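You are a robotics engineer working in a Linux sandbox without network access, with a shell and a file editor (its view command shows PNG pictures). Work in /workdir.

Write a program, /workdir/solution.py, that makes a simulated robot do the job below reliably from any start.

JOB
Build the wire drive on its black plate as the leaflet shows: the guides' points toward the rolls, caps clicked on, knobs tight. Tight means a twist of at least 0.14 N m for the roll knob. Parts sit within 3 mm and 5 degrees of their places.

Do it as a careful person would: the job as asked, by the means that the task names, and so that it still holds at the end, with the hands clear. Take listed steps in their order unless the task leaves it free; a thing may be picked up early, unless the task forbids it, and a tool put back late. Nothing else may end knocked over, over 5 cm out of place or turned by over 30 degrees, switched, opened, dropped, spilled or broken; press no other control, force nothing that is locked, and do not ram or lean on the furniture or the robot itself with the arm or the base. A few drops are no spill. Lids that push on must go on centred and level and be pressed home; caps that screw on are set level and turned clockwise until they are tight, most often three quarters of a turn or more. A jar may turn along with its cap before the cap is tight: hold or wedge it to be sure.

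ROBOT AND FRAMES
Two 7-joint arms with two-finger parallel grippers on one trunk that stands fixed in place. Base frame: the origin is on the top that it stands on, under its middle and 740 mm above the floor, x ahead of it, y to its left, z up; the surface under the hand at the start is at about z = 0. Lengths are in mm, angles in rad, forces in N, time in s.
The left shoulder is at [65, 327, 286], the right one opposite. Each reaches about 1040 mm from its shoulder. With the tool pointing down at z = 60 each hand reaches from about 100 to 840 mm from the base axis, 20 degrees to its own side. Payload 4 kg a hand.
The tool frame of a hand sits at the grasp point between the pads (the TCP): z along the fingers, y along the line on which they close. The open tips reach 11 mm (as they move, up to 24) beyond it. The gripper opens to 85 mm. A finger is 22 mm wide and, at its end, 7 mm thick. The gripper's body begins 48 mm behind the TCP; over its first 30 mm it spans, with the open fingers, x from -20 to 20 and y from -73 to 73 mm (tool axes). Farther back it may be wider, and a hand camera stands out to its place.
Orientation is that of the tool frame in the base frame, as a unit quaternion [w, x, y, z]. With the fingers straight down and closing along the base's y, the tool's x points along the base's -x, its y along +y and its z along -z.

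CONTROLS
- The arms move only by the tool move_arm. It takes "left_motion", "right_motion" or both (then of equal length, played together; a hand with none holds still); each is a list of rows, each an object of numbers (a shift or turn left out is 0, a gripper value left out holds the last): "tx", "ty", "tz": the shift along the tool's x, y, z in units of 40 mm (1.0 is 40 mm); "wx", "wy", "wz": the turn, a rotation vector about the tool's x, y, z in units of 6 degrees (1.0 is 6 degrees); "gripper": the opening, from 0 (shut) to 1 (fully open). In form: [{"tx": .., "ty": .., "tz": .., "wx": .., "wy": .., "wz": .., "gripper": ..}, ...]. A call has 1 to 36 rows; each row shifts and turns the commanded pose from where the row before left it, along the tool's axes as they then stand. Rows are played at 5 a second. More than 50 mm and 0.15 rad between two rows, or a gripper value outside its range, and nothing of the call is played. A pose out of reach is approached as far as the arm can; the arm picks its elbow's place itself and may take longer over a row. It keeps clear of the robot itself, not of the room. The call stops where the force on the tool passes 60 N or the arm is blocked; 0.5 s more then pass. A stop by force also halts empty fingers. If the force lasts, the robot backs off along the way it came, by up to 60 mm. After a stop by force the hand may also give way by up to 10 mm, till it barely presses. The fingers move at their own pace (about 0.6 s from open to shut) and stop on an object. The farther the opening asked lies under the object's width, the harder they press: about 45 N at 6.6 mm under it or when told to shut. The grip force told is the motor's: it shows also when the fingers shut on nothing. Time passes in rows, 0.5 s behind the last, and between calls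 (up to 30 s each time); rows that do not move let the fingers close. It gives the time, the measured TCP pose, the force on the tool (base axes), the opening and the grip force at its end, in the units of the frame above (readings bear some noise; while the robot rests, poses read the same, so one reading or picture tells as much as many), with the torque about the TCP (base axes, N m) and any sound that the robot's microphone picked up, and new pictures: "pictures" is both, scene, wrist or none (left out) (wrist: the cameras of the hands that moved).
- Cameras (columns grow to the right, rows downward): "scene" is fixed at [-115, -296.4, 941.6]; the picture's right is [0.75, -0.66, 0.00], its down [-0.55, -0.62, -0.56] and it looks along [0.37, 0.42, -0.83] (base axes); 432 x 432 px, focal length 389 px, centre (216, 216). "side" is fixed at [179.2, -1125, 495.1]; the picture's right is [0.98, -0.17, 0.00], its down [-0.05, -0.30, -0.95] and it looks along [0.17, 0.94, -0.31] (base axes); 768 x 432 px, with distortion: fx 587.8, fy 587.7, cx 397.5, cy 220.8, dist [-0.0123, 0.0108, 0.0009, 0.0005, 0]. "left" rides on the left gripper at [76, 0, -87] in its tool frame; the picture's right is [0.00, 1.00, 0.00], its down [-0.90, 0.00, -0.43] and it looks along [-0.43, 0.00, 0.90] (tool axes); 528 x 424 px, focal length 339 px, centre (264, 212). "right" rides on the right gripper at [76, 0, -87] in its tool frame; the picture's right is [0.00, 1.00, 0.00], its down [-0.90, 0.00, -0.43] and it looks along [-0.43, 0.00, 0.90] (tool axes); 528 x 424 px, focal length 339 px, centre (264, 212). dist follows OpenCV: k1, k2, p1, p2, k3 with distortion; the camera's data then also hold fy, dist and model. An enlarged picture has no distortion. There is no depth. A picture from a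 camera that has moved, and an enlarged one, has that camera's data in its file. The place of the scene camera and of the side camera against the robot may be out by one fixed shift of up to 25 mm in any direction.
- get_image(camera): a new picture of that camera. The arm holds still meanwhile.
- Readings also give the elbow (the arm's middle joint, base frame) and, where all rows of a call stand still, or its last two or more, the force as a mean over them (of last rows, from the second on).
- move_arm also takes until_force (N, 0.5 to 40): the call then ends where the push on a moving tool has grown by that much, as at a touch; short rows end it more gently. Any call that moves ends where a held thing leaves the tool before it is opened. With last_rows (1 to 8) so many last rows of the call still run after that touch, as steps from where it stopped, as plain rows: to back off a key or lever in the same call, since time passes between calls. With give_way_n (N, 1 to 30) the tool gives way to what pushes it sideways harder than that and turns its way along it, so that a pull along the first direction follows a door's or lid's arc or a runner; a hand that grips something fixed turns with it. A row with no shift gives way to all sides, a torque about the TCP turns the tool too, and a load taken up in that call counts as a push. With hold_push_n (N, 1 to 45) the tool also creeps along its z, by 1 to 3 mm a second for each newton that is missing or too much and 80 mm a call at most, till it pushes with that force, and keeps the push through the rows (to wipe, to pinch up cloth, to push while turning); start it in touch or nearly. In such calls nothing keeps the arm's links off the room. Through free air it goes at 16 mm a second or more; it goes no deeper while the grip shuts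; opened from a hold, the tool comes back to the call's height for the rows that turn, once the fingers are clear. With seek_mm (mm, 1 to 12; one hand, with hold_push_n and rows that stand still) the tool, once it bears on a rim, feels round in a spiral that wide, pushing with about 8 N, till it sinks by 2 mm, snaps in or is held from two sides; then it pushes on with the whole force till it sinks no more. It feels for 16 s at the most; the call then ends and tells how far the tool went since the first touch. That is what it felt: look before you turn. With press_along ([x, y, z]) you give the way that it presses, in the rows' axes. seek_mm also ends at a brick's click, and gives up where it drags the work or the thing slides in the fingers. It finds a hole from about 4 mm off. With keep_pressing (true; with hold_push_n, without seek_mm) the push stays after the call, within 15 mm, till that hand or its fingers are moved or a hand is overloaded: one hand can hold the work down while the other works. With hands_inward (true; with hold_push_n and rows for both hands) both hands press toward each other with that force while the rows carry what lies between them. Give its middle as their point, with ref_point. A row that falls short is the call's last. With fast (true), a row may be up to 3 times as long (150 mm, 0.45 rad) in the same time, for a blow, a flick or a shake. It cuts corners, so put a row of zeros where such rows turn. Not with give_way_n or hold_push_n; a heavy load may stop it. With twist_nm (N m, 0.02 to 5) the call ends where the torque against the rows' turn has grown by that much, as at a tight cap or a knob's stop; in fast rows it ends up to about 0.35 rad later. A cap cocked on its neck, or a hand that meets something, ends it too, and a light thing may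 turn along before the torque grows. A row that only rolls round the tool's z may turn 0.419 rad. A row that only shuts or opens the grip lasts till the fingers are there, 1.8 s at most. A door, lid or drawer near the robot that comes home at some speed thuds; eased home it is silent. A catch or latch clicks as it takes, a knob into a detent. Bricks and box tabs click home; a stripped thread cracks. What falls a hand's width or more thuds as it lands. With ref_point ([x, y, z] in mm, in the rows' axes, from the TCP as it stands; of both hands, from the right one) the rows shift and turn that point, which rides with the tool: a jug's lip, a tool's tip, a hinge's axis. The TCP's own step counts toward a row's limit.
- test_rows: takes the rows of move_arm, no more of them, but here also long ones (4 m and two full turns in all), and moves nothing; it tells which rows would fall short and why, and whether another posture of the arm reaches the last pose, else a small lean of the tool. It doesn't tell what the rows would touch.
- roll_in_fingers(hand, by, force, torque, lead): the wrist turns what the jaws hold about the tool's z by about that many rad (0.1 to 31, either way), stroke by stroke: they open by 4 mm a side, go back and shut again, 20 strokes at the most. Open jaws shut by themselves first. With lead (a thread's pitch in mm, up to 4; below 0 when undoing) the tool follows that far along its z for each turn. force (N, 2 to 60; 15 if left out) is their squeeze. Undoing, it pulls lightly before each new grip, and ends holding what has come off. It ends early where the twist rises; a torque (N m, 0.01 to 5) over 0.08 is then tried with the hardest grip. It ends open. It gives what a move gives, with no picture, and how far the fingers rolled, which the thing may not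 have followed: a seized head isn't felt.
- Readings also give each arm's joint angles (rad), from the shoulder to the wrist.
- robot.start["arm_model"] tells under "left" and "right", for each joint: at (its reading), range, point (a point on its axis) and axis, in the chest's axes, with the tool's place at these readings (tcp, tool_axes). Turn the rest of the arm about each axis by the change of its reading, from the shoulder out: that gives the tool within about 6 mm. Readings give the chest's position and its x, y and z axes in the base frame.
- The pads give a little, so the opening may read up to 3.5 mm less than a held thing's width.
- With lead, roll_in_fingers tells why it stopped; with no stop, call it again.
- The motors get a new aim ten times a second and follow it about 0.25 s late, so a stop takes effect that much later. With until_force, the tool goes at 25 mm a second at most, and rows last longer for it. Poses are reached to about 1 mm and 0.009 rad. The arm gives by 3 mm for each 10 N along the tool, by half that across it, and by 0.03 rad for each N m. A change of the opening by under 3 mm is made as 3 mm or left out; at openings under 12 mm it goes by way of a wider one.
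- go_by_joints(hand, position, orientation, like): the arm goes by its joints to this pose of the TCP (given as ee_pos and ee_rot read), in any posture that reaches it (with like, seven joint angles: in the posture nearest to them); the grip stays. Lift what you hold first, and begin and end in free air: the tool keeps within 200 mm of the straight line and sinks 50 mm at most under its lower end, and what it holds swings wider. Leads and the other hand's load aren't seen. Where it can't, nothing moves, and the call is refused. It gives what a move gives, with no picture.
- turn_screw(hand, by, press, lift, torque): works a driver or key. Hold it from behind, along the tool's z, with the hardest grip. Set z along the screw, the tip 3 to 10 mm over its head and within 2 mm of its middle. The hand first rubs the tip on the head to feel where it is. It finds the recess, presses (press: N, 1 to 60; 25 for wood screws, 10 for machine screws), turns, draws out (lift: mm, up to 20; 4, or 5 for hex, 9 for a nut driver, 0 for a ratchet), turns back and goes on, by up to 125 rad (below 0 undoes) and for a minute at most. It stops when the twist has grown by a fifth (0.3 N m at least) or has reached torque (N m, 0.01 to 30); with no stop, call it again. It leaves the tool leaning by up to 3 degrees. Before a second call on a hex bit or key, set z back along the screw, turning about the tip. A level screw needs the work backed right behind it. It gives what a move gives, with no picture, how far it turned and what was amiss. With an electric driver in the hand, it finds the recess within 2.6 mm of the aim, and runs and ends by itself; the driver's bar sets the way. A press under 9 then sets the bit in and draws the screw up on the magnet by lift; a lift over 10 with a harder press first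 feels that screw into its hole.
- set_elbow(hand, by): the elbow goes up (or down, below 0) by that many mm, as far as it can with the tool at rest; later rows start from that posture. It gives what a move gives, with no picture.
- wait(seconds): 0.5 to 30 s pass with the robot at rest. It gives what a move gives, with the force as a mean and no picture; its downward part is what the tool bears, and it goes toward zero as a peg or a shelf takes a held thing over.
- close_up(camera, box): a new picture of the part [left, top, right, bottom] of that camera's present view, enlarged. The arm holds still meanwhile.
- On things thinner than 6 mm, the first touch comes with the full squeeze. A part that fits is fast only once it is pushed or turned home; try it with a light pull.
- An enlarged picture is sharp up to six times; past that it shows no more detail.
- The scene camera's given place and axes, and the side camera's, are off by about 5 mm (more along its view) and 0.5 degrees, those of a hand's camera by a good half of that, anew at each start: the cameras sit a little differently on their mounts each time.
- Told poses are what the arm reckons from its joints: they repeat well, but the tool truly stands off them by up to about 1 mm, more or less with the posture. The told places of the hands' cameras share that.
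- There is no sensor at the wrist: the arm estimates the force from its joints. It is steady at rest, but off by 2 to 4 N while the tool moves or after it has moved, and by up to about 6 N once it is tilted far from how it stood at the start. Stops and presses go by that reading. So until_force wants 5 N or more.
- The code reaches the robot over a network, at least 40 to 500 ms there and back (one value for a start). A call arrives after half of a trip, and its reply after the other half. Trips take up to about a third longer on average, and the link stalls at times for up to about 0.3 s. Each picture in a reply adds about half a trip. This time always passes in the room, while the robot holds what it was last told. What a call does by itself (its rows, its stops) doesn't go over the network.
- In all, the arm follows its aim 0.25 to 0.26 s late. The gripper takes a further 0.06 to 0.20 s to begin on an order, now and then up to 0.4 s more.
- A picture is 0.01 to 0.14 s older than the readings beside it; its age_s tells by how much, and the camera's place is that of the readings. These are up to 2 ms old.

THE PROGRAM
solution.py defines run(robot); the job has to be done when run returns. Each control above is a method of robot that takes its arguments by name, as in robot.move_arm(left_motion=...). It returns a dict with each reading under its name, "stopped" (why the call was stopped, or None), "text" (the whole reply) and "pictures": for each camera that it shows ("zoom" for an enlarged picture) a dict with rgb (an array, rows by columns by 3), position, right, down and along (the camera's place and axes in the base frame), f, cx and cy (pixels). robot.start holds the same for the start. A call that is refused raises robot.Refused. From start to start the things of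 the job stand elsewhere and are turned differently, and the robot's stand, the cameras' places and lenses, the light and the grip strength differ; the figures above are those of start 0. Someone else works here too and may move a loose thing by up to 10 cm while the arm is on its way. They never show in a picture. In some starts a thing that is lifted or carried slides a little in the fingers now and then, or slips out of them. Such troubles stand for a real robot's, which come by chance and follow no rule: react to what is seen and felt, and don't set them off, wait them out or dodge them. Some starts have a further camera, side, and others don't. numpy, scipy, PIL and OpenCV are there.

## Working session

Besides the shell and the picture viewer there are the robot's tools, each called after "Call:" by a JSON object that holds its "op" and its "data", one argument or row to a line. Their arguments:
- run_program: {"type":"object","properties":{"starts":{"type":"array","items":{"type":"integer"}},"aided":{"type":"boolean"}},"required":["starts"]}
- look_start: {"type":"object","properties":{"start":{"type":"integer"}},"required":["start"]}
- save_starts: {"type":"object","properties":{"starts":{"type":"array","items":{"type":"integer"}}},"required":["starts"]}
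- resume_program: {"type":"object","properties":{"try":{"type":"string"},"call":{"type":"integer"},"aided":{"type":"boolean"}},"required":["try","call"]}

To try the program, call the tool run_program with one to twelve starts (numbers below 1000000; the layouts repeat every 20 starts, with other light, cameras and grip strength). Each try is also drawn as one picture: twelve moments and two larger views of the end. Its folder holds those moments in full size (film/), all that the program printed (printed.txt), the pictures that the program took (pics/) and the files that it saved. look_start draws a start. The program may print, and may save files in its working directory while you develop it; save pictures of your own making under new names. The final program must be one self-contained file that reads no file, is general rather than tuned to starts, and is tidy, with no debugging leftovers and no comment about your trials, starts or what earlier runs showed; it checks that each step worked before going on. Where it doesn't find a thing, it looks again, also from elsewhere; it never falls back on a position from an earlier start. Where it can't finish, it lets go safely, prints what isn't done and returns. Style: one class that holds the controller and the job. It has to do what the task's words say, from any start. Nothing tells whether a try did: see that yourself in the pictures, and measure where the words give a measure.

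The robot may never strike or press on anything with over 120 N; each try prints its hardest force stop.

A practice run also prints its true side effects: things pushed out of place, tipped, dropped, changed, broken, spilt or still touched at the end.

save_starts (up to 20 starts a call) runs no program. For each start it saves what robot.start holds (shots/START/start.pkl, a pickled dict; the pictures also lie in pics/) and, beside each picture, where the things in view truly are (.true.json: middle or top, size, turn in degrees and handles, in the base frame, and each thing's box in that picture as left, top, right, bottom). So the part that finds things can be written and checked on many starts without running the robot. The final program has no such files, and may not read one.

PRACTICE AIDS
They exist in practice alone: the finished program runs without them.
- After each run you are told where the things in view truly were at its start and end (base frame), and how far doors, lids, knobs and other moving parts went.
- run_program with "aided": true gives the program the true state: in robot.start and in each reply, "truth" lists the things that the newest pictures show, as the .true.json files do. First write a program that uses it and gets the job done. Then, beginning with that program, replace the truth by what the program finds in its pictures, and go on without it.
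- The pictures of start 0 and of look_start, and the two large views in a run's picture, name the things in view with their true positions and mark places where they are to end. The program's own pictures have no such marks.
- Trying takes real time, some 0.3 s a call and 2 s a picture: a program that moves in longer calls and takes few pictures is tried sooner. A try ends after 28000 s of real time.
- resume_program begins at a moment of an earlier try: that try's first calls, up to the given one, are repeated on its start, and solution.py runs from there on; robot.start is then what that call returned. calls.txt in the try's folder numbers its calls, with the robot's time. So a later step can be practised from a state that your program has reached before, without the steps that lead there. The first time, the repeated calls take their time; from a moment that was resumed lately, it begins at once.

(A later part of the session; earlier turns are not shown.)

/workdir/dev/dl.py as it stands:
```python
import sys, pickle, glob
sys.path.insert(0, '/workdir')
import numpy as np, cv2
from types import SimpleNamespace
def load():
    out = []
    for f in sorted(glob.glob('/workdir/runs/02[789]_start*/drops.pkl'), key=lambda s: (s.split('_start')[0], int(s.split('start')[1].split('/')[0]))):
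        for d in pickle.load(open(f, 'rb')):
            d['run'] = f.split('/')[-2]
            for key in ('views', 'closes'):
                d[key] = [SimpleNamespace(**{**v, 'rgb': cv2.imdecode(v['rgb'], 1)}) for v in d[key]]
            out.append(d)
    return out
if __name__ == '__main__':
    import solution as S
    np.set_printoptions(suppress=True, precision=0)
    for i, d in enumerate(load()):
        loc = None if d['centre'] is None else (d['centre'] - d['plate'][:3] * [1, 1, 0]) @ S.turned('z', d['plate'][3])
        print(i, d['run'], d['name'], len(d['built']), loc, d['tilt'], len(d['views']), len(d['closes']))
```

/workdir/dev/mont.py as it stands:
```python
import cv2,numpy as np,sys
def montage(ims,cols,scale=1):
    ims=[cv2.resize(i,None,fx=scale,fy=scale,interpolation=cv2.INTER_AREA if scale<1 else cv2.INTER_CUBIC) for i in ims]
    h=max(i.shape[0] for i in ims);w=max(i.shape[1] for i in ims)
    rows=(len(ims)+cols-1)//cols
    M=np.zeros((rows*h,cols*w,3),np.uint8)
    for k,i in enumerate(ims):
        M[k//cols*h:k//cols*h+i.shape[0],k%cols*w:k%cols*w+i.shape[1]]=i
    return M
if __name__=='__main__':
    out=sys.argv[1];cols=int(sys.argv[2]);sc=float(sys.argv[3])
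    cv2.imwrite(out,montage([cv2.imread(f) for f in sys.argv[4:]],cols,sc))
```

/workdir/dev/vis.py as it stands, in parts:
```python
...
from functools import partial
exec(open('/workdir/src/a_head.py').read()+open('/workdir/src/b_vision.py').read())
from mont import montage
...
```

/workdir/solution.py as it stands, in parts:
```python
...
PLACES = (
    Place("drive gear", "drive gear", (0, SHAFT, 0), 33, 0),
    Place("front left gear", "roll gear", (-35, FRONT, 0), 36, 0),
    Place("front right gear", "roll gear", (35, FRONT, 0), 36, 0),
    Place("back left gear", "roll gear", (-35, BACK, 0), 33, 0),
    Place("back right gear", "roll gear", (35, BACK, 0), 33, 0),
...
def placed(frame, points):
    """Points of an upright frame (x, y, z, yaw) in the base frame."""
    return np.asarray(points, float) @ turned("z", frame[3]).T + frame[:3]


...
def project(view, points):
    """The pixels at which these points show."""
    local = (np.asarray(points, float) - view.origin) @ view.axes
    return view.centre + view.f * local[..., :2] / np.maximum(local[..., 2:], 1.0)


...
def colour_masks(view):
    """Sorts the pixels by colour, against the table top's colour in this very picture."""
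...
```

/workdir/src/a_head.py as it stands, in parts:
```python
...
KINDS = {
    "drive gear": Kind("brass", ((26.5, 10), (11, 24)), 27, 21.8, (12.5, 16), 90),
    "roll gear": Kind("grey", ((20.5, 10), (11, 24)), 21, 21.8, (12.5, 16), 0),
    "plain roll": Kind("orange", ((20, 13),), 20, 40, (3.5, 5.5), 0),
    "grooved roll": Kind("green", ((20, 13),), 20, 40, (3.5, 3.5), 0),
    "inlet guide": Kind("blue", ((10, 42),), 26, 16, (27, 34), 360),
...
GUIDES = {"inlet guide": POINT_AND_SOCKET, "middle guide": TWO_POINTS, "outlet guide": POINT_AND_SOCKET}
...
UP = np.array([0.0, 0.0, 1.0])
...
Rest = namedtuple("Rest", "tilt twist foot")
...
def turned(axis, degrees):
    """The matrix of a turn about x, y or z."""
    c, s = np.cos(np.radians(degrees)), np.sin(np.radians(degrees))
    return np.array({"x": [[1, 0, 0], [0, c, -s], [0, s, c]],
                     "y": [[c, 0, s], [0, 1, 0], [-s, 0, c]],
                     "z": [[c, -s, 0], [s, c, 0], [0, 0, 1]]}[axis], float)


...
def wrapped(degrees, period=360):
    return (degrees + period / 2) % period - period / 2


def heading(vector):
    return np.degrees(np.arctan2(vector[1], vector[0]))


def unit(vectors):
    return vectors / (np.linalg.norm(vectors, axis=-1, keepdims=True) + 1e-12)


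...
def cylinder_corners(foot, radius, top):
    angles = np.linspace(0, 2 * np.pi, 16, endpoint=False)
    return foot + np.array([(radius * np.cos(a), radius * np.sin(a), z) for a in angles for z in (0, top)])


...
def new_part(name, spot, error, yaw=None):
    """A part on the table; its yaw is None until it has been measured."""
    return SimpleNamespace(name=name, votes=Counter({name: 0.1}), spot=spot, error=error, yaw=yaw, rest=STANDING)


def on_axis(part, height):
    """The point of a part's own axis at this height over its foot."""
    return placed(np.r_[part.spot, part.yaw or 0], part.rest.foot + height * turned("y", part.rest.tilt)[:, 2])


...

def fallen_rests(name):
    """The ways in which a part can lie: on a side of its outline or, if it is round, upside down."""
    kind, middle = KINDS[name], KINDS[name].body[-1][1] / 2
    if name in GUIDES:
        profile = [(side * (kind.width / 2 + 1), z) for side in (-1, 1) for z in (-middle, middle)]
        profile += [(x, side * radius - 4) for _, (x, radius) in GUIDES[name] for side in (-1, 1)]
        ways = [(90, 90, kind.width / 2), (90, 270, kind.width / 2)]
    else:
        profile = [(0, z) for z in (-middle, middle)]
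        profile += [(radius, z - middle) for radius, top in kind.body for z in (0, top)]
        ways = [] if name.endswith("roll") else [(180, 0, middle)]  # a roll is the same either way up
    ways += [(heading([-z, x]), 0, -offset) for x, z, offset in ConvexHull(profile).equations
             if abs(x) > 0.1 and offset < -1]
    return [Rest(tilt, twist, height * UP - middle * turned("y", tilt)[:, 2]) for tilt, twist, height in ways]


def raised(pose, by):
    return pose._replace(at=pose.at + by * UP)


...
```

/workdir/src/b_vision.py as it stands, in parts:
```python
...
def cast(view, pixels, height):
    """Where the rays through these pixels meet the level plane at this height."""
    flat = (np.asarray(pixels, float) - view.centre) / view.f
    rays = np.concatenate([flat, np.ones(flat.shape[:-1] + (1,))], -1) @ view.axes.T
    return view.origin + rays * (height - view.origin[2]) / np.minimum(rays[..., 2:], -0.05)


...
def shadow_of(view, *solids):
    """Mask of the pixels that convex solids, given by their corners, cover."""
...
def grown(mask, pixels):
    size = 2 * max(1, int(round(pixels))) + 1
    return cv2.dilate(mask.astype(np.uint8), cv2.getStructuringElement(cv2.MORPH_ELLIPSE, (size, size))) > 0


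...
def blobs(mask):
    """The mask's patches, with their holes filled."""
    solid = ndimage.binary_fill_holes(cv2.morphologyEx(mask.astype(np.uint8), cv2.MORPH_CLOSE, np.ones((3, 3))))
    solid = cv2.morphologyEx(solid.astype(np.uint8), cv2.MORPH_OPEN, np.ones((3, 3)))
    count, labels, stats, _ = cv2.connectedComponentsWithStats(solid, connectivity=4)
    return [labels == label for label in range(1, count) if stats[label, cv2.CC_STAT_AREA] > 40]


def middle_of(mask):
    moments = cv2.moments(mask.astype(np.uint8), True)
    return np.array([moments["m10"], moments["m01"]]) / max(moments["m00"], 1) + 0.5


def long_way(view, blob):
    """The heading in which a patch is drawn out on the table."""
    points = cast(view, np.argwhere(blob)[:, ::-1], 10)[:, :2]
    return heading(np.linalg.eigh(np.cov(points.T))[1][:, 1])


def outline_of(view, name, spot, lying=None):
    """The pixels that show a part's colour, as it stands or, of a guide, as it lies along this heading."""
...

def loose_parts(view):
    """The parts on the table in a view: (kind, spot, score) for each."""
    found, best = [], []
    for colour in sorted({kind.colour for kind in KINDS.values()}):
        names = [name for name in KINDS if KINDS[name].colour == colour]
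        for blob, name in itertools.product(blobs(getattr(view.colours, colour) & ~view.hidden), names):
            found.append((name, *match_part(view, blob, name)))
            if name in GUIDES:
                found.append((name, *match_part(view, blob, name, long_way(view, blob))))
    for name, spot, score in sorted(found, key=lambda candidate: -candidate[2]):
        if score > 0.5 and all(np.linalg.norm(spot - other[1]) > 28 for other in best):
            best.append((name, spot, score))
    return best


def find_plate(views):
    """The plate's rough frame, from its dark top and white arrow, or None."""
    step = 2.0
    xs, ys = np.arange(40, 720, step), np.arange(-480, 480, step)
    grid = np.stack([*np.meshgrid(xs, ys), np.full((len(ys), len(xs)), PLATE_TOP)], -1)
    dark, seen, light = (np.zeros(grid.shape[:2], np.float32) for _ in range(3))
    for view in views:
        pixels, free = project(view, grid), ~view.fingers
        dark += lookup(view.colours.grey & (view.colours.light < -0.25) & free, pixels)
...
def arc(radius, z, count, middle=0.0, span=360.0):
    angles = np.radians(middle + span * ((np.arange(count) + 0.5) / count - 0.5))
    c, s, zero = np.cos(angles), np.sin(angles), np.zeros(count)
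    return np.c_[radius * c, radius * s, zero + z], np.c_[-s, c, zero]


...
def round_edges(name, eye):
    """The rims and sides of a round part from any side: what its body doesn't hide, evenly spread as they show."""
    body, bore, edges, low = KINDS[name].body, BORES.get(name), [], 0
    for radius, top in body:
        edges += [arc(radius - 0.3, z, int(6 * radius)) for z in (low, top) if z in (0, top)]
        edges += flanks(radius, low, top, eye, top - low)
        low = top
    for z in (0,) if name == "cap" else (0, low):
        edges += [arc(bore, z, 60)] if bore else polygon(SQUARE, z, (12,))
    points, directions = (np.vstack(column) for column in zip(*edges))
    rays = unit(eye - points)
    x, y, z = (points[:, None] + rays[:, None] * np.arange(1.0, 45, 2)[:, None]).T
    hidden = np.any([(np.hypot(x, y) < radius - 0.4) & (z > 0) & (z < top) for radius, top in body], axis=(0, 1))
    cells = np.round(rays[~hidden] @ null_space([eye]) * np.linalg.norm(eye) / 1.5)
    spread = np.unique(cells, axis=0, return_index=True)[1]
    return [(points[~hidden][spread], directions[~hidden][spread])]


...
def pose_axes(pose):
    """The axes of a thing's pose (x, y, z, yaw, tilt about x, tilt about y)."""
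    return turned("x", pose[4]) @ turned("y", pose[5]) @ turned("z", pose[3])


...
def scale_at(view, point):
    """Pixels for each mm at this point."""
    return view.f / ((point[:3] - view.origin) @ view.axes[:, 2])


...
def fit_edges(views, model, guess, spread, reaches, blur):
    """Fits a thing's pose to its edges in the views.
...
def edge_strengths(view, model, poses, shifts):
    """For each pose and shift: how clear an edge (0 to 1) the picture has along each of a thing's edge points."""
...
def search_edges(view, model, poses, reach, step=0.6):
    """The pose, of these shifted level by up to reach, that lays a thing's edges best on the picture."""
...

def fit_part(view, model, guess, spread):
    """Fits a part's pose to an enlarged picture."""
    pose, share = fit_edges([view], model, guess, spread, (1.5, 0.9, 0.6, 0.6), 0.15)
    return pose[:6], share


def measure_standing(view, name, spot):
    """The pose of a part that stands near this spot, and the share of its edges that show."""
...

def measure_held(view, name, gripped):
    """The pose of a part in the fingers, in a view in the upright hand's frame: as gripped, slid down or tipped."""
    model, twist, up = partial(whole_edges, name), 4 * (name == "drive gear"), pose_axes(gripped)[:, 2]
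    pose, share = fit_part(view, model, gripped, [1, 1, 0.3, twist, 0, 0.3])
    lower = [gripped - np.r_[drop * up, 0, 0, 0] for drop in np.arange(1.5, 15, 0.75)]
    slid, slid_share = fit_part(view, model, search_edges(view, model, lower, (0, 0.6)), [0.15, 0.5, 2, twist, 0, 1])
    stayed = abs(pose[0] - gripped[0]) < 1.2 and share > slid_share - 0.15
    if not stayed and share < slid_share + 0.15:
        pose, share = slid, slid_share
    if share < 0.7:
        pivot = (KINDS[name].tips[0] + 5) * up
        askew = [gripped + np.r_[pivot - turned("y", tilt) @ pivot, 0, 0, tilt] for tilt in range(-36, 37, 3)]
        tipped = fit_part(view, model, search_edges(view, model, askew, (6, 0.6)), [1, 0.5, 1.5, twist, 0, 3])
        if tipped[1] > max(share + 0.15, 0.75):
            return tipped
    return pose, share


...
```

View /workdir/dev/m1.png

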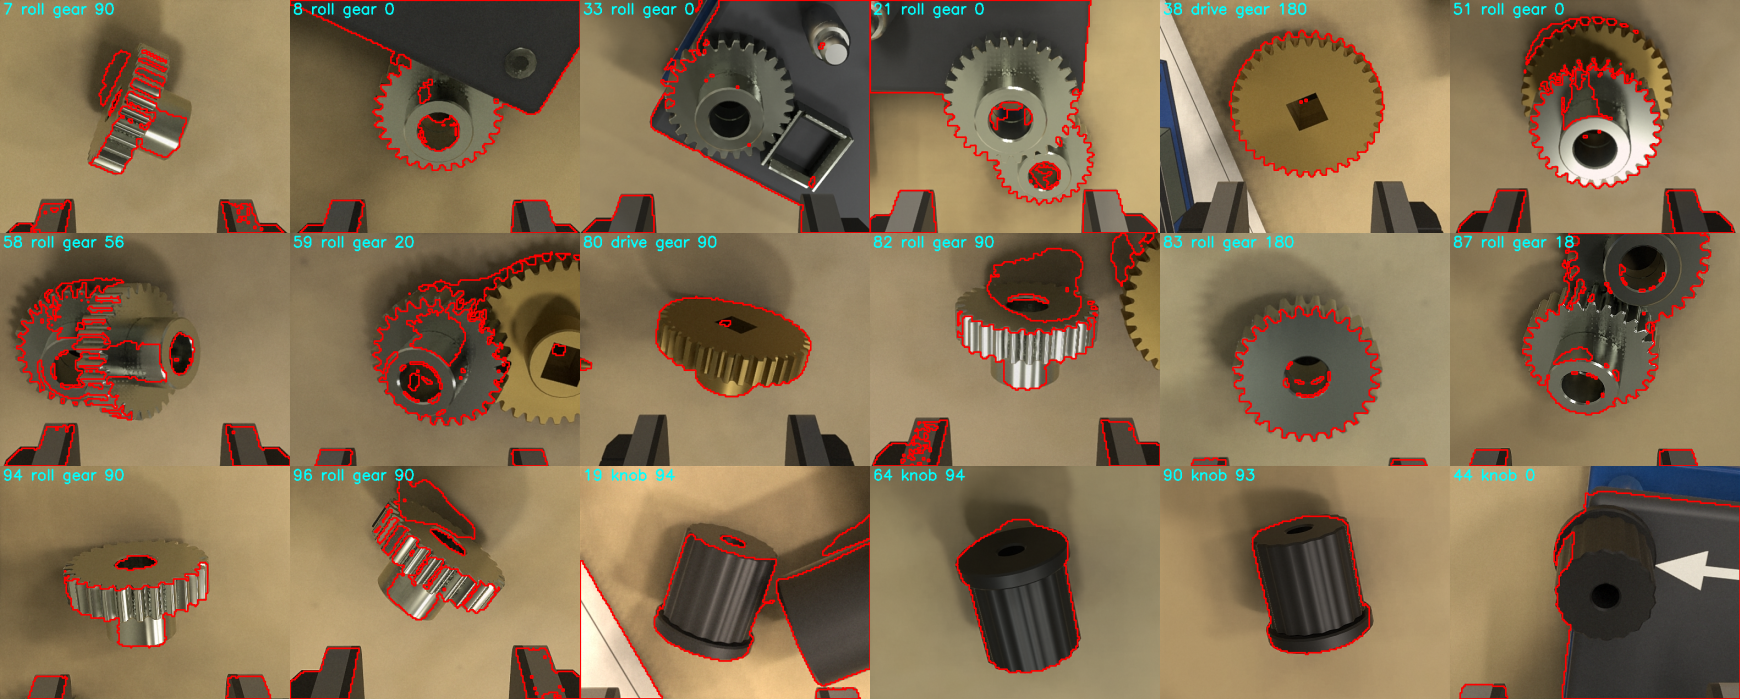

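```bash
cd /workdir; python3 - <<'EOF'
p='/workdir/src/b_vision.py'; s=open(p).read()
s=s.replace('''    points, directions = (np.vstack(column) for column in zip(*edges))
    rays = unit(eye - points)
''','''    if name.endswith("gear"):  # wherever the teeth stand, they give lines along the rim and toward the axis
        (radius, top), outward = body[0], arc(1.0, 0, 70)[0]
        edges += [(outward * (radius - 1.4) + z * UP, outward) for z in (0, top)]
        edges += [(outward * radius + z * UP, 0 * outward + UP) for z in (2.5, 7.5)]
    points, directions = (np.vstack(column) for column in zip(*edges))
    rays = unit(eye - points)
''')
open(p,'w').write(s)
EOF
dev/build.sh final; timeout 570 python3 /tmp/e2.py; python3 /tmp/e3.py | grep -A20 -e '^$' -e '^any' | grep -v -e '^s' -e '^m';python3 /tmp/e4.py "(b['s']-0.15).sum()*(1 if min(abs(b['tilt']-t) for t in(0,91,180))<6 else .85)"
```

```text
1467 solution.py
165 5.902110913305572
any 161 165

1 sum0.1 27 8:gear0>13 20:gear0>12 21:gear0>13 22:gear0>13 22:gear0>13 33:gear0>11 34:gear0>13 34:gear0>13 38:gear180>165 38:gear180>165 51:gear0>13 51:gear0>14 52:gear0>12 52:gear0>12 57:gear0>12 62:gear0>11
1 sum0.15 28 8:gear0>13 20:gear0>12 21:gear0>13 22:gear0>13 22:gear0>13 33:gear0>11 34:gear0>13 34:gear0>13 38:gear180>165 38:gear180>165 51:gear0>13 51:gear0>14 52:gear0>12 52:gear0>12 57:gear0>12 62:gear0>11
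1 sum*share 19 19:knob94>120 20:gear0>12 22:gear0>13 22:gear0>13 34:gear0>13 38:gear180>165 38:gear180>165 51:gear0>13 51:gear0>14 52:gear0>12 57:gear0>12 62:gear0>11 66:gear0>13 67:gear0>12 70:gear0>14 70:gear0>11
0.85 sum0.1 12 22:gear0>13 22:gear0>13 34:gear0>13 51:gear0>13 51:gear0>14 52:gear0>12 57:gear0>12 59:gear20>0 62:gear0>11 67:gear0>12 70:gear0>14 94:gear90>92
0.85 sum0.15 14 22:gear0>13 22:gear0>13 34:gear0>13 38:gear180>165 51:gear0>13 51:gear0>14 52:gear0>12 57:gear0>12 59:gear20>0 62:gear0>11 66:gear0>13 67:gear0>12 70:gear0>14 94:gear90>92
0.85 sum*share 8 20:gear0>12 34:gear0>13 51:gear0>1 51:gear0>14 57:gear0>12 70:gear0>14 83:gear180>168 94:gear90>92
0.7 sum0.1 8 15:roll31>3 51:gear0>1 51:gear0>14 58:gear56>1 59:gear20>0 70:gear0>0 87:gear18>1 94:gear90>92
0.7 sum0.15 8 15:roll31>3 51:gear0>13 51:gear0>14 59:gear20>0 67:gear0>12 70:gear0>14 87:gear18>1 94:gear90>92
0.7 sum*share 6 51:gear0>1 51:gear0>2 58:gear56>1 59:gear20>0 70:gear0>0 94:gear90>92
0.01 sum0.1 15 15:roll31>3 15:roll31>3 27:roll174>89 51:gear0>1 51:gear0>2 58:gear56>1 58:gear56>1 59:gear20>179 59:gear20>0 70:gear0>0 87:gear18>1 87:gear18>1 94:gear90>92 102:roll36>1 102:roll36>1
0.01 sum0.15 15 15:roll31>3 15:roll31>3 27:roll174>89 51:gear0>1 51:gear0>2 58:gear56>1 58:gear56>1 59:gear20>179 59:gear20>0 70:gear0>0 87:gear18>1 87:gear18>1 94:gear90>92 102:roll36>1 102:roll36>1
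0.01 sum*share 15 15:roll31>3 15:roll31>3 27:roll174>89 51:gear0>1 51:gear0>2 58:gear56>1 58:gear56>1 59:gear20>179 59:gear20>0 70:gear0>0 87:gear18>179 87:gear18>1 94:gear90>92 102:roll36>1 102:roll36>1
38 drive gear 180 st 0.59 best t0 165 t 165 z 0.8 f 32.72 sh 0.67 good t0 180 t 177 z -1.2 f 30.59 sh 0.65
59 roll gear 20 st 0.69 best t0 0 t 0 z -0.8 f 50.17 sh 0.58 good t0 15 t 16 z 3.0 f 45.32 sh 0.75
94 roll gear 90 st 0.40 best t0 90 t 92 z -1.6 f 56.78 sh 0.79 None
drive gear upright [0.98, 1.0] fallen [0.52, 0.52, 0.52, 0.59, 0.7, 0.75]
roll gear upright [0.57, 0.58, 0.8, 0.83, 0.83] fallen [0.7, 0.7, 0.72, 0.74, 0.75, 0.76]
plain roll upright [0.83, 0.83, 0.85, 0.87, 0.9] fallen [0.44, 0.45, 0.46, 0.62, 0.79, 0.81]
grooved roll upright [0.93, 0.94, 0.98, 0.98, 0.98] fallen [0.48, 0.53, 0.54, 0.62, 0.62, 0.62]
cap upright [0.98, 0.99, 1.0, 1.0, 1.0] fallen [0.94, 0.95, 0.99, 0.99, 0.99, 1.0]
knob upright [0.75, 0.85, 0.94, 0.98, 0.99] fallen [0.7, 0.7, 0.71, 0.75, 0.78, 0.79]
```

```bash
cd /workdir; python3 - <<'EOF'
p='/workdir/src/a_head.py'; s=open(p).read()
old=s[s.index('def fallen_rests(name):'):s.index('def raised(pose, by):')]
o=open('/workdir/dev/src_before_028/a_head.py').read()
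new=o[o.index('def fallen_rests(name):'):o.index('def raised(pose, by):')]+'''def leaning_rest(name, tilt):
    """How a round part rests at this tilt, with its middle over its spot."""
    body, axes = KINDS[name].body, turned("y", tilt)
    lowest = min((cylinder_corners(np.zeros(3), *cylinder) @ axes[2]).min() for cylinder in body)
    return Rest(tilt, 0.0, np.array([-body[-1][1] / 2 * axes[0, 2], 0, -lowest]))


'''
s=s.replace(old,new); open(p,'w').write(s)
p='/workdir/src/b_vision.py'; s=open(p).read()
s=s.replace('''def measure_held(''','''def measure_tumbled(view, name, spot):
    """How much speaks for a round part near this spot, whichever way up it is; its pose, and how it rests."""
    options = []
    for tilt in (0, 30, 45, 60, 75, 90) + (() if name.endswith("roll") else (105, 120, 135, 150, 180)):
        rest, loose = leaning_rest(name, tilt), 5 * (tilt % 180 > 0)
        model = partial(fallen_edges, name, rest)
        poses = [np.r_[spot, yaw, 0, 0] for yaw in range(0, 360 if loose else 90, 8)]
        guess = search_edges(view, model, poses, (10, 10), 0.9)
        pose, share = fit_edges([view], model, guess, [2, 2, 4, 5, loose, loose], (2.2, 1.5, 0.9, 0.6, 0.6), 0.15)
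        evidence = (next(edge_strengths(view, model, [pose], np.zeros((1, 3)))) - 0.1).sum() * share
        axis, foot = (pose_axes(pose) @ vector for vector in (turned("y", tilt)[:, 2], rest.foot))
        if loose:
            pose[3], tilt = heading(axis), np.degrees(np.arccos(axis[2]))
        rest = Rest(tilt, 0.0, (foot + (pose[2] - spot[2]) * UP) @ turned("z", pose[3]))
        options.append((evidence * (1 if abs(wrapped(tilt, 90)) < 6 else 0.85), pose[:6], rest))
    return max(options, key=lambda option: option[0])


def measure_held(''')
open(p,'w').write(s)
EOF
dev/build.sh final
cat > /tmp/e5.py <<'EOF'
import os; os.environ['OMP_NUM_THREADS']='1'; os.environ['OPENBLAS_NUM_THREADS']='1'
import sys,time; sys.path.insert(0,'/workdir/dev')
from dl import *
from solution import *
from multiprocessing import Pool
cv2.setNumThreads(1)
D=load()
def job(a):
    i,k,name,off=a; d=D[i]; v=d['closes'][k]; rng=np.random.default_rng(i*2+k)
    lev=50 if d['centre'][2]>45 or i==41 else 0
    spot=np.r_[d['centre'][:2]+rng.normal(0,2.5,2),lev]
    t=time.time(); st=measure_standing(v,name,spot); e,pose,rest=measure_tumbled(v,name,spot)
    part=new_part(name,np.r_[pose[:2],lev],0,pose[3]); part.rest=rest
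    return dict(i=i,k=k,name=name,kind=d['name'] if i not in(40,41) else 'none',true=d['tilt'],centre=d['centre'],st=st[1],e=e,tilt=rest.tilt,err=on_axis(part,KINDS[name].body[-1][1]/2)-d['centre'],t=time.time()-t)
if __name__=='__main__':
    jobs=[(i,k,d['name'],0) for i,d in enumerate(D) if d['name'] not in GUIDES for k in range(len(d['closes']))]
    jobs+=[(i,0,{'knob':'roll gear','roll gear':'knob'}[d['name']],0) for i,d in enumerate(D) if d['name'] in('knob','roll gear') and d['closes']]
    with Pool(2) as P: R=P.map(job,jobs,1)
    pickle.dump(R,open('/tmp/R2.pkl','wb')); print(len(R),np.mean([r['t'] for r in R]))
EOF
cat > /tmp/e6.py <<'EOF'
import pickle,numpy as np
np.set_printoptions(suppress=True,precision=1,linewidth=200)
R=pickle.load(open('/tmp/R2.pkl','rb'))
for r in R:
    if r['name']==r['kind']:
        t=min(r['true'],180-r['true']) if r['name'].endswith('roll') else r['true']
        r['t_']=t
        if abs(r['tilt']-t)>8 or (t>0 and abs(r['err']).max()>2.5): print(r['i'],r['name'],t,'-> %.0f'%r['tilt'],'e %.0f st %.2f'%(r['e'],r['st']),r['err'])
for n in sorted({r['name'] for r in R}):
    print(n,'fallen',np.sort([r['e'] for r in R if r['name']==n==r['kind'] and r['t_']]).round().astype(int),'\n   upright',np.sort([r['e'] for r in R if r['name']==n==r['kind'] and not r['t_']]).round().astype(int)[[0,-1]])
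own={r['i']:r for r in R if r['name']==r['kind'] and r['k']==0}
print('confusions',[(r['i'],r['kind'],r['true'],round(own[r['i']]['e']),round(r['e']),round(r['tilt'])) for r in R if r['name']!=r['kind']!='none' and r['e']>0.8*own[r['i']]['e']])
print('none',[(r['i'],r['name'],round(r['e']),round(r['tilt']),round(r['st'],2)) for r in R if r['kind']=='none'])
print('other',np.sort([r['e'] for r in R if r['name']!=r['kind']]).round().astype(int))
EOF
timeout 575 python3 /tmp/e5.py; python3 /tmp/e6.py
```

```text
1486 solution.py
211 4.371497162145461
27 plain roll 6 -> 0 e 90 st 0.81 [-1.1  0.3 -2.6]
33 roll gear 0 -> 180 e 42 st 0.83 [ 3.8 -4.9 -0.7]
51 roll gear 0 -> 120 e 27 st 0.58 [  7.    3.8 -18.5]
59 roll gear 20 -> 30 e 31 st 0.69 [ 2.4 -3.1  3.5]
59 roll gear 20 -> 0 e 37 st 0.69 [ 0.6  1.3 -6.6]
67 roll gear 0 -> 180 e 39 st 1.00 [ 5.2  0.5 -3.6]
87 roll gear 18 -> 27 e 30 st 0.64 [-2.5 -3.6  4.3]
87 roll gear 18 -> 0 e 28 st 0.76 [ 0.8  2.8 -4.8]
94 roll gear 90 -> 92 e 51 st 0.40 [ 4.8 -0.  -1.1]
102 grooved roll 36 -> 35 e 72 st 0.62 [ 0.2  0.1 -3.6]
cap fallen [39 43 46 47 59 59 59 61 68 69 70 71] 
   upright [48 66]
drive gear fallen [26 29 31 36 63 74] 
   upright [60 62]
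grooved roll fallen [44 72 78 80 84 88 89 90 92 93] 
   upright [ 95 116]
knob fallen [29 35 36 39 39 45 49 50 54 62 63 64 65 68 70 72 75 78 81] 
   upright [45 88]
plain roll fallen [48 78 80 83 84 86 90 93 94 94] 
   upright [ 74 123]
roll gear fallen [14 21 28 30 31 37 40 45 46 47 48 49 51 53 56 56 57 62 63 65 65 67] 
   upright [25 55]
confusions [(51, 'roll gear', 0, 27, 30, 0), (83, 'roll gear', 180, 14, 11, 46)]
none [(40, 'roll gear', 13, 91, np.float64(0.56)), (40, 'roll gear', 27, 76, np.float64(0.65)), (41, 'roll gear', 12, 121, np.float64(0.35)), (41, 'roll gear', 7, 71, np.float64(0.27)), (40, 'knob', 15, 91, np.float64(0.62)), (41, 'knob', 14, 93, np.float64(0.28))]
other [ 7  8  9 11 12 12 12 12 12 12 12 13 13 13 13 14 14 15 15 15 15 15 16 16 16 17 17 18 18 18 18 18 19 19 19 19 21 22 22 22 23 23 24 25 27 30]
```

```bash
cd /workdir; cat > /tmp/m.py <<'EOF'
import sys; sys.path.insert(0,'/workdir/dev')
from dl import *
from solution import *
from mont import montage
D=load()
ims=[]
for i,k in [(21,0),(33,1),(44,1),(45,0)]:
    d=D[i]; v=d['views'][k]; c=colour_masks(v)
    im=v.rgb[...,::-1].copy(); q=project(v,d['centre']); cv2.circle(im,(int(q[0]),int(q[1])),40,(255,0,255),1)
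    ims.append(im)
    ims.append(cv2.cvtColor(np.clip(c.slope*900,0,255).astype(np.uint8),cv2.COLOR_GRAY2BGR))
cv2.imwrite('/workdir/dev/m1.png',montage(ims,4,.85))
EOF
python3 /tmp/m.py
```

```text
(no output)
```

View /workdir/dev/m1.png

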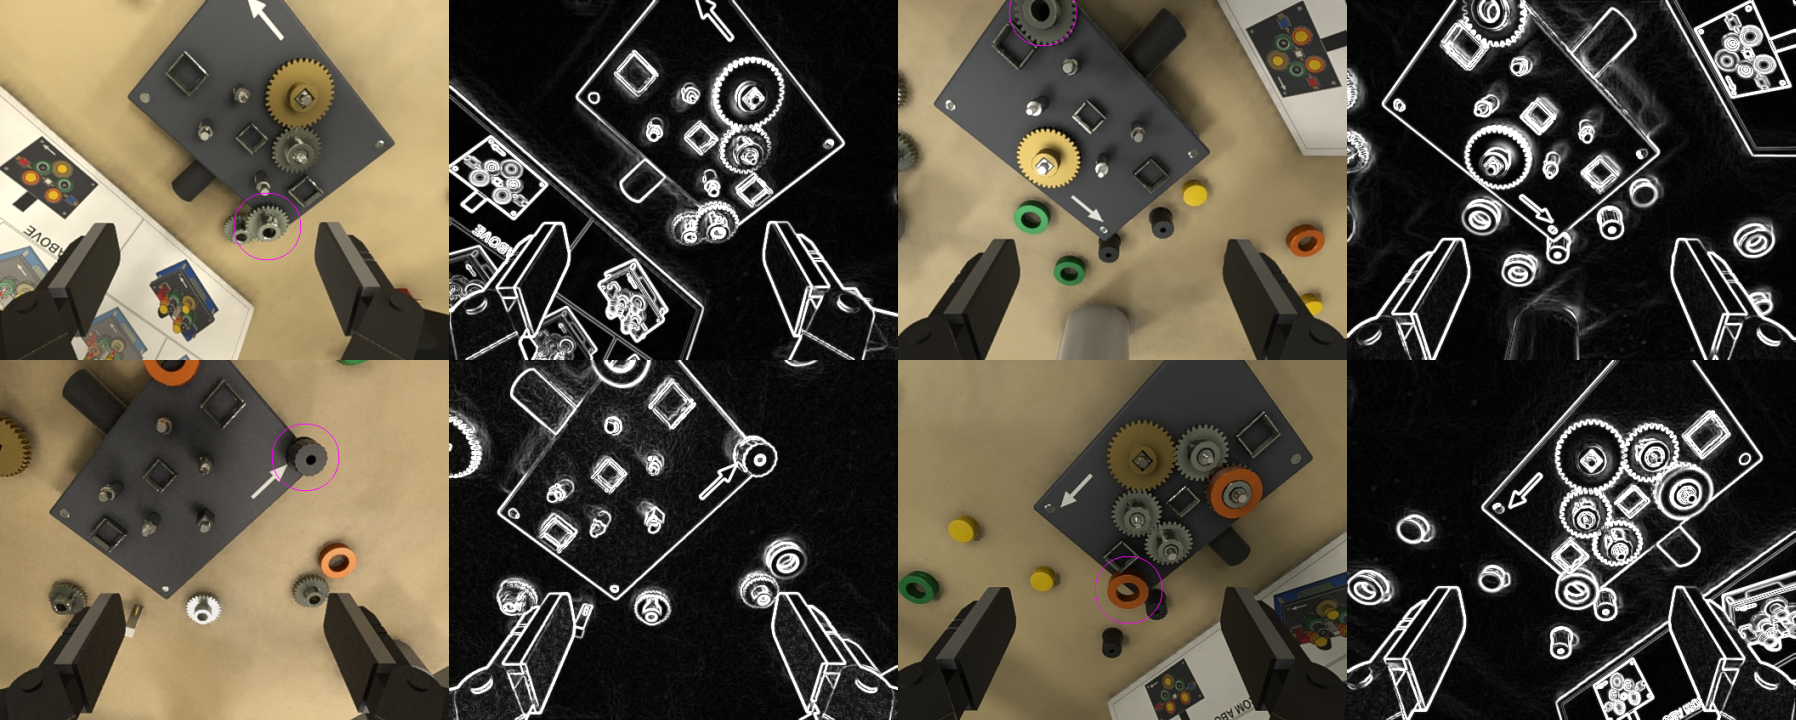

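```bash
cd /workdir; python3 - <<'EOF'
p='/workdir/src/b_vision.py'; s=open(p).read()
old=s[s.index('def long_way('):s.index('def find_plate(')]
new='''def outline_of(view, name, spot):
    """The pixels that show a standing part's colour."""
    if name == "middle guide":  # only its top is white: its sides mirror the table
        return shadow_of(view, cylinder_corners(spot + 40.5 * UP, 7.4, 1.5))
    return shadow_of(view, *(cylinder_corners(spot, *cylinder) for cylinder in KINDS[name].body))


def match_part(view, blob, name):
    """Where a part of this kind would stand to give this patch, and how well it would (0 to 1)."""
    colours, middle = view.colours, middle_of(blob)
    spot = cast(view, middle, 0.4 * KINDS[name].body[-1][1]) * [1, 1, 0]
    scale = scale_at(view, spot)
    for _ in range(3):
        outline = outline_of(view, name, spot)
        seen = outline & ~view.hidden
        if not seen.any():
            return spot, 0.0
        spot = spot + cast(view, middle, 0) - cast(view, middle_of(seen), 0)
    rim = grown(outline, 9 * scale) & ~grown(outline, 3 * scale) & ~view.hidden
    whole_border = grown(blob, 1) & grown(~blob, 1)
    border = whole_border & ~grown(view.hidden, 2)
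    light, brass = np.median(colours.light[blob]), colours.brass & (name in GUIDES)
    points = brass[shadow_of(view, cylinder_corners(spot + 14 * UP, 20, 6))].sum() / scale ** 2
    telling = {"knob": light < -0.6, "roll gear": light > -1.3, "middle guide": 5 < points < 220}.get(name, True)
    if not (telling and rim.any() and border.any()) or np.percentile(colours.slope[border], 35) < 0.03:
        return spot, 0.0
    overlap, around = (blob & seen).sum() / (blob | seen).sum(), (colours.table | brass)[rim].mean()
    return spot, overlap * min(1.0, around / 0.7) * (border.sum() / whole_border.sum()) ** 0.5


def stands_out(view, blob, scale):
    """Whether a patch, whatever its shape, is a thing of its own on the table."""
    rim = grown(blob, 10 * scale) & ~grown(blob, 5 * scale)
    sharp = np.percentile(view.colours.slope[grown(blob, 1) & grown(~blob, 1)], 50) > 0.05
    return sharp and blob.sum() > 150 * scale ** 2 and view.colours.table[rim].mean() > 0.5


def loose_parts(view, sought):
    """The parts on the table in a view: (kind, spot, score) for each; the kind that is sought may lie any way up."""
    found, best = [], []
    for colour in sorted({kind.colour for kind in KINDS.values()}):
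        names = [name for name in KINDS if KINDS[name].colour == colour]
        for blob in blobs(getattr(view.colours, colour) & ~view.hidden):
            spot = cast(view, middle_of(blob), 12) * [1, 1, 0]
            scale, far = scale_at(view, spot), np.linalg.norm((spot - view.origin)[:2])
            if view.origin[2] > 0.75 * far and 90 < blob.sum() / scale ** 2 < 4500:
                found += [(name, *match_part(view, blob, name)) for name in names]
                if sought in names and stands_out(view, blob, scale):
                    found.append((sought, spot, 0.51))
    for name, spot, score in sorted(found, key=lambda candidate: -candidate[2]):
        if score > 0.5 and all(np.linalg.norm(spot - other[1]) > 28 for other in best):
            best.append((name, spot, score))
    return best


'''
s=s.replace(old,new)
s=s.replace('''def fit_part(''','''def likeness(views, name, spots):
    """How well the views bear out a part, standing or lying, on each of these spots."""
    middle, scores = spots.mean(0), []
    for tilt in (0, 90):
        model = partial(fallen_edges, name, leaning_rest(name, tilt)._replace(twist=tilt))
        poses = [np.r_[middle, yaw, 0, 0] for yaw in range(0, 360 if tilt or KINDS[name].period else 1, 12)]
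        scores.append([[(strengths - 0.2).sum(1) for strengths in edge_strengths(view, model, poses, spots - middle)]
                       for view in views])
    return np.maximum(np.hstack(scores), 0).sum(0).max(0)


def fit_part(''')
open(p,'w').write(s)
p='/workdir/src/c_job.py'; s=open(p).read()
s=s.replace("loose_parts(view):","loose_parts(view, self.sought):")
open(p,'w').write(s)
EOF
dev/build.sh final
cat > /tmp/e7.py <<'EOF'
import os; os.environ['OMP_NUM_THREADS']='1'; os.environ['OPENBLAS_NUM_THREADS']='1'
import sys,time; sys.path.insert(0,'/workdir/dev')
from dl import *
from solution import *
from multiprocessing import Pool
np.set_printoptions(suppress=True,precision=0,linewidth=200)
cv2.setNumThreads(1)
D=load()
def job(i):
    d=D[i]; t=time.time()
    spots=placed(d['plate'],[(x,y,0) for x in np.arange(-100,100.1,1.5) for y in np.arange(-70,70.1,1.5)])
    for v in d['views']:
        v.fingers=grown(v.fingers,2)|shadow_of(v,*[cylinder_corners(placed(d['plate'],p.foot),r,h) for p in PLACES if p.name in d['built'] for r,h in KINDS[p.kind].body])
    sc=likeness(d['views'],d['name'],spots); k=sc.argmax(); far=np.linalg.norm(spots-spots[k],axis=1)>20
    on=d['centre'] is not None and d['centre'][2]>45
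    return f"{i} {d['name']} on={on} tilt {d['tilt']} best {sc[k]:.0f} at {(spots[k]-d['plate'][:3])@turned('z',d['plate'][3])} err {np.linalg.norm((spots[k]-d['centre'])[:2]) if on else -1:.1f} second {sc[far].max():.0f} {time.time()-t:.0f}s"
if __name__=='__main__':
    with Pool(2) as P: print('\n'.join(P.map(job,[9,21,32,33,35,42,44,45,26,49,0,3,4,6,12,25,34,38,43,48],1)))
EOF
timeout 575 python3 /tmp/e7.py
```

```text
1495 solution.py
9 plain roll on=True tilt 0 best 219 at [ 53. -61.   0.] err 1.7 second 29 13s
21 roll gear on=True tilt 0 best 63 at [-74.  67.   0.] err 1.9 second 20 20s
32 cap on=True tilt 0 best 112 at [ 53. -52.   0.] err 1.6 second 50 8s
33 roll gear on=True tilt 0 best 55 at [-72.  51.   0.] err 1.5 second 26 19s
35 plain roll on=True tilt 90 best 108 at [48. 47.  0.] err 0.2 second 49 13s
42 plain roll on=True tilt 0 best 150 at [72. 66.  0.] err 0.9 second 44 13s
44 knob on=True tilt 0 best 113 at [ 95. -53.   0.] err 0.8 second 50 11s
45 plain roll on=True tilt 0 best 171 at [96. 48.  0.] err 1.3 second 52 14s
26 cap on=False tilt None best 48 at [76. 19.  0.] err -1.0 second 42 8s
49 cap on=False tilt None best 55 at [-72.  23.   0.] err -1.0 second 48 8s
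0 roll gear on=False tilt 0 best 19 at [-63.  15.   0.] err -1.0 second 11 22s
3 grooved roll on=False tilt 90 best 42 at [ 4. 63.  0.] err -1.0 second 32 13s
4 inlet guide on=False tilt 0 best 41 at [ 0. 26.  0.] err -1.0 second 33 23s
6 cap on=False tilt 0 best 53 at [-72.  20.   0.] err -1.0 second 49 8s
12 knob on=False tilt 0 best 59 at [ 56. -52.   0.] err -1.0 second 54 12s
25 middle guide on=False tilt 90 best 48 at [-73.  29.   0.] err -1.0 second 44 24s
34 roll gear on=False tilt 0 best 53 at [-71.  50.   0.] err -1.0 second 29 22s
38 drive gear on=False tilt 180 best 10 at [84. 34.  0.] err -1.0 second 7 52s
43 grooved roll on=False tilt 0 best 157 at [72. 66.  0.] err -1.0 second 25 13s
48 outlet guide on=False tilt 90 best 42 at [77. 20.  0.] err -1.0 second 41 21s
```

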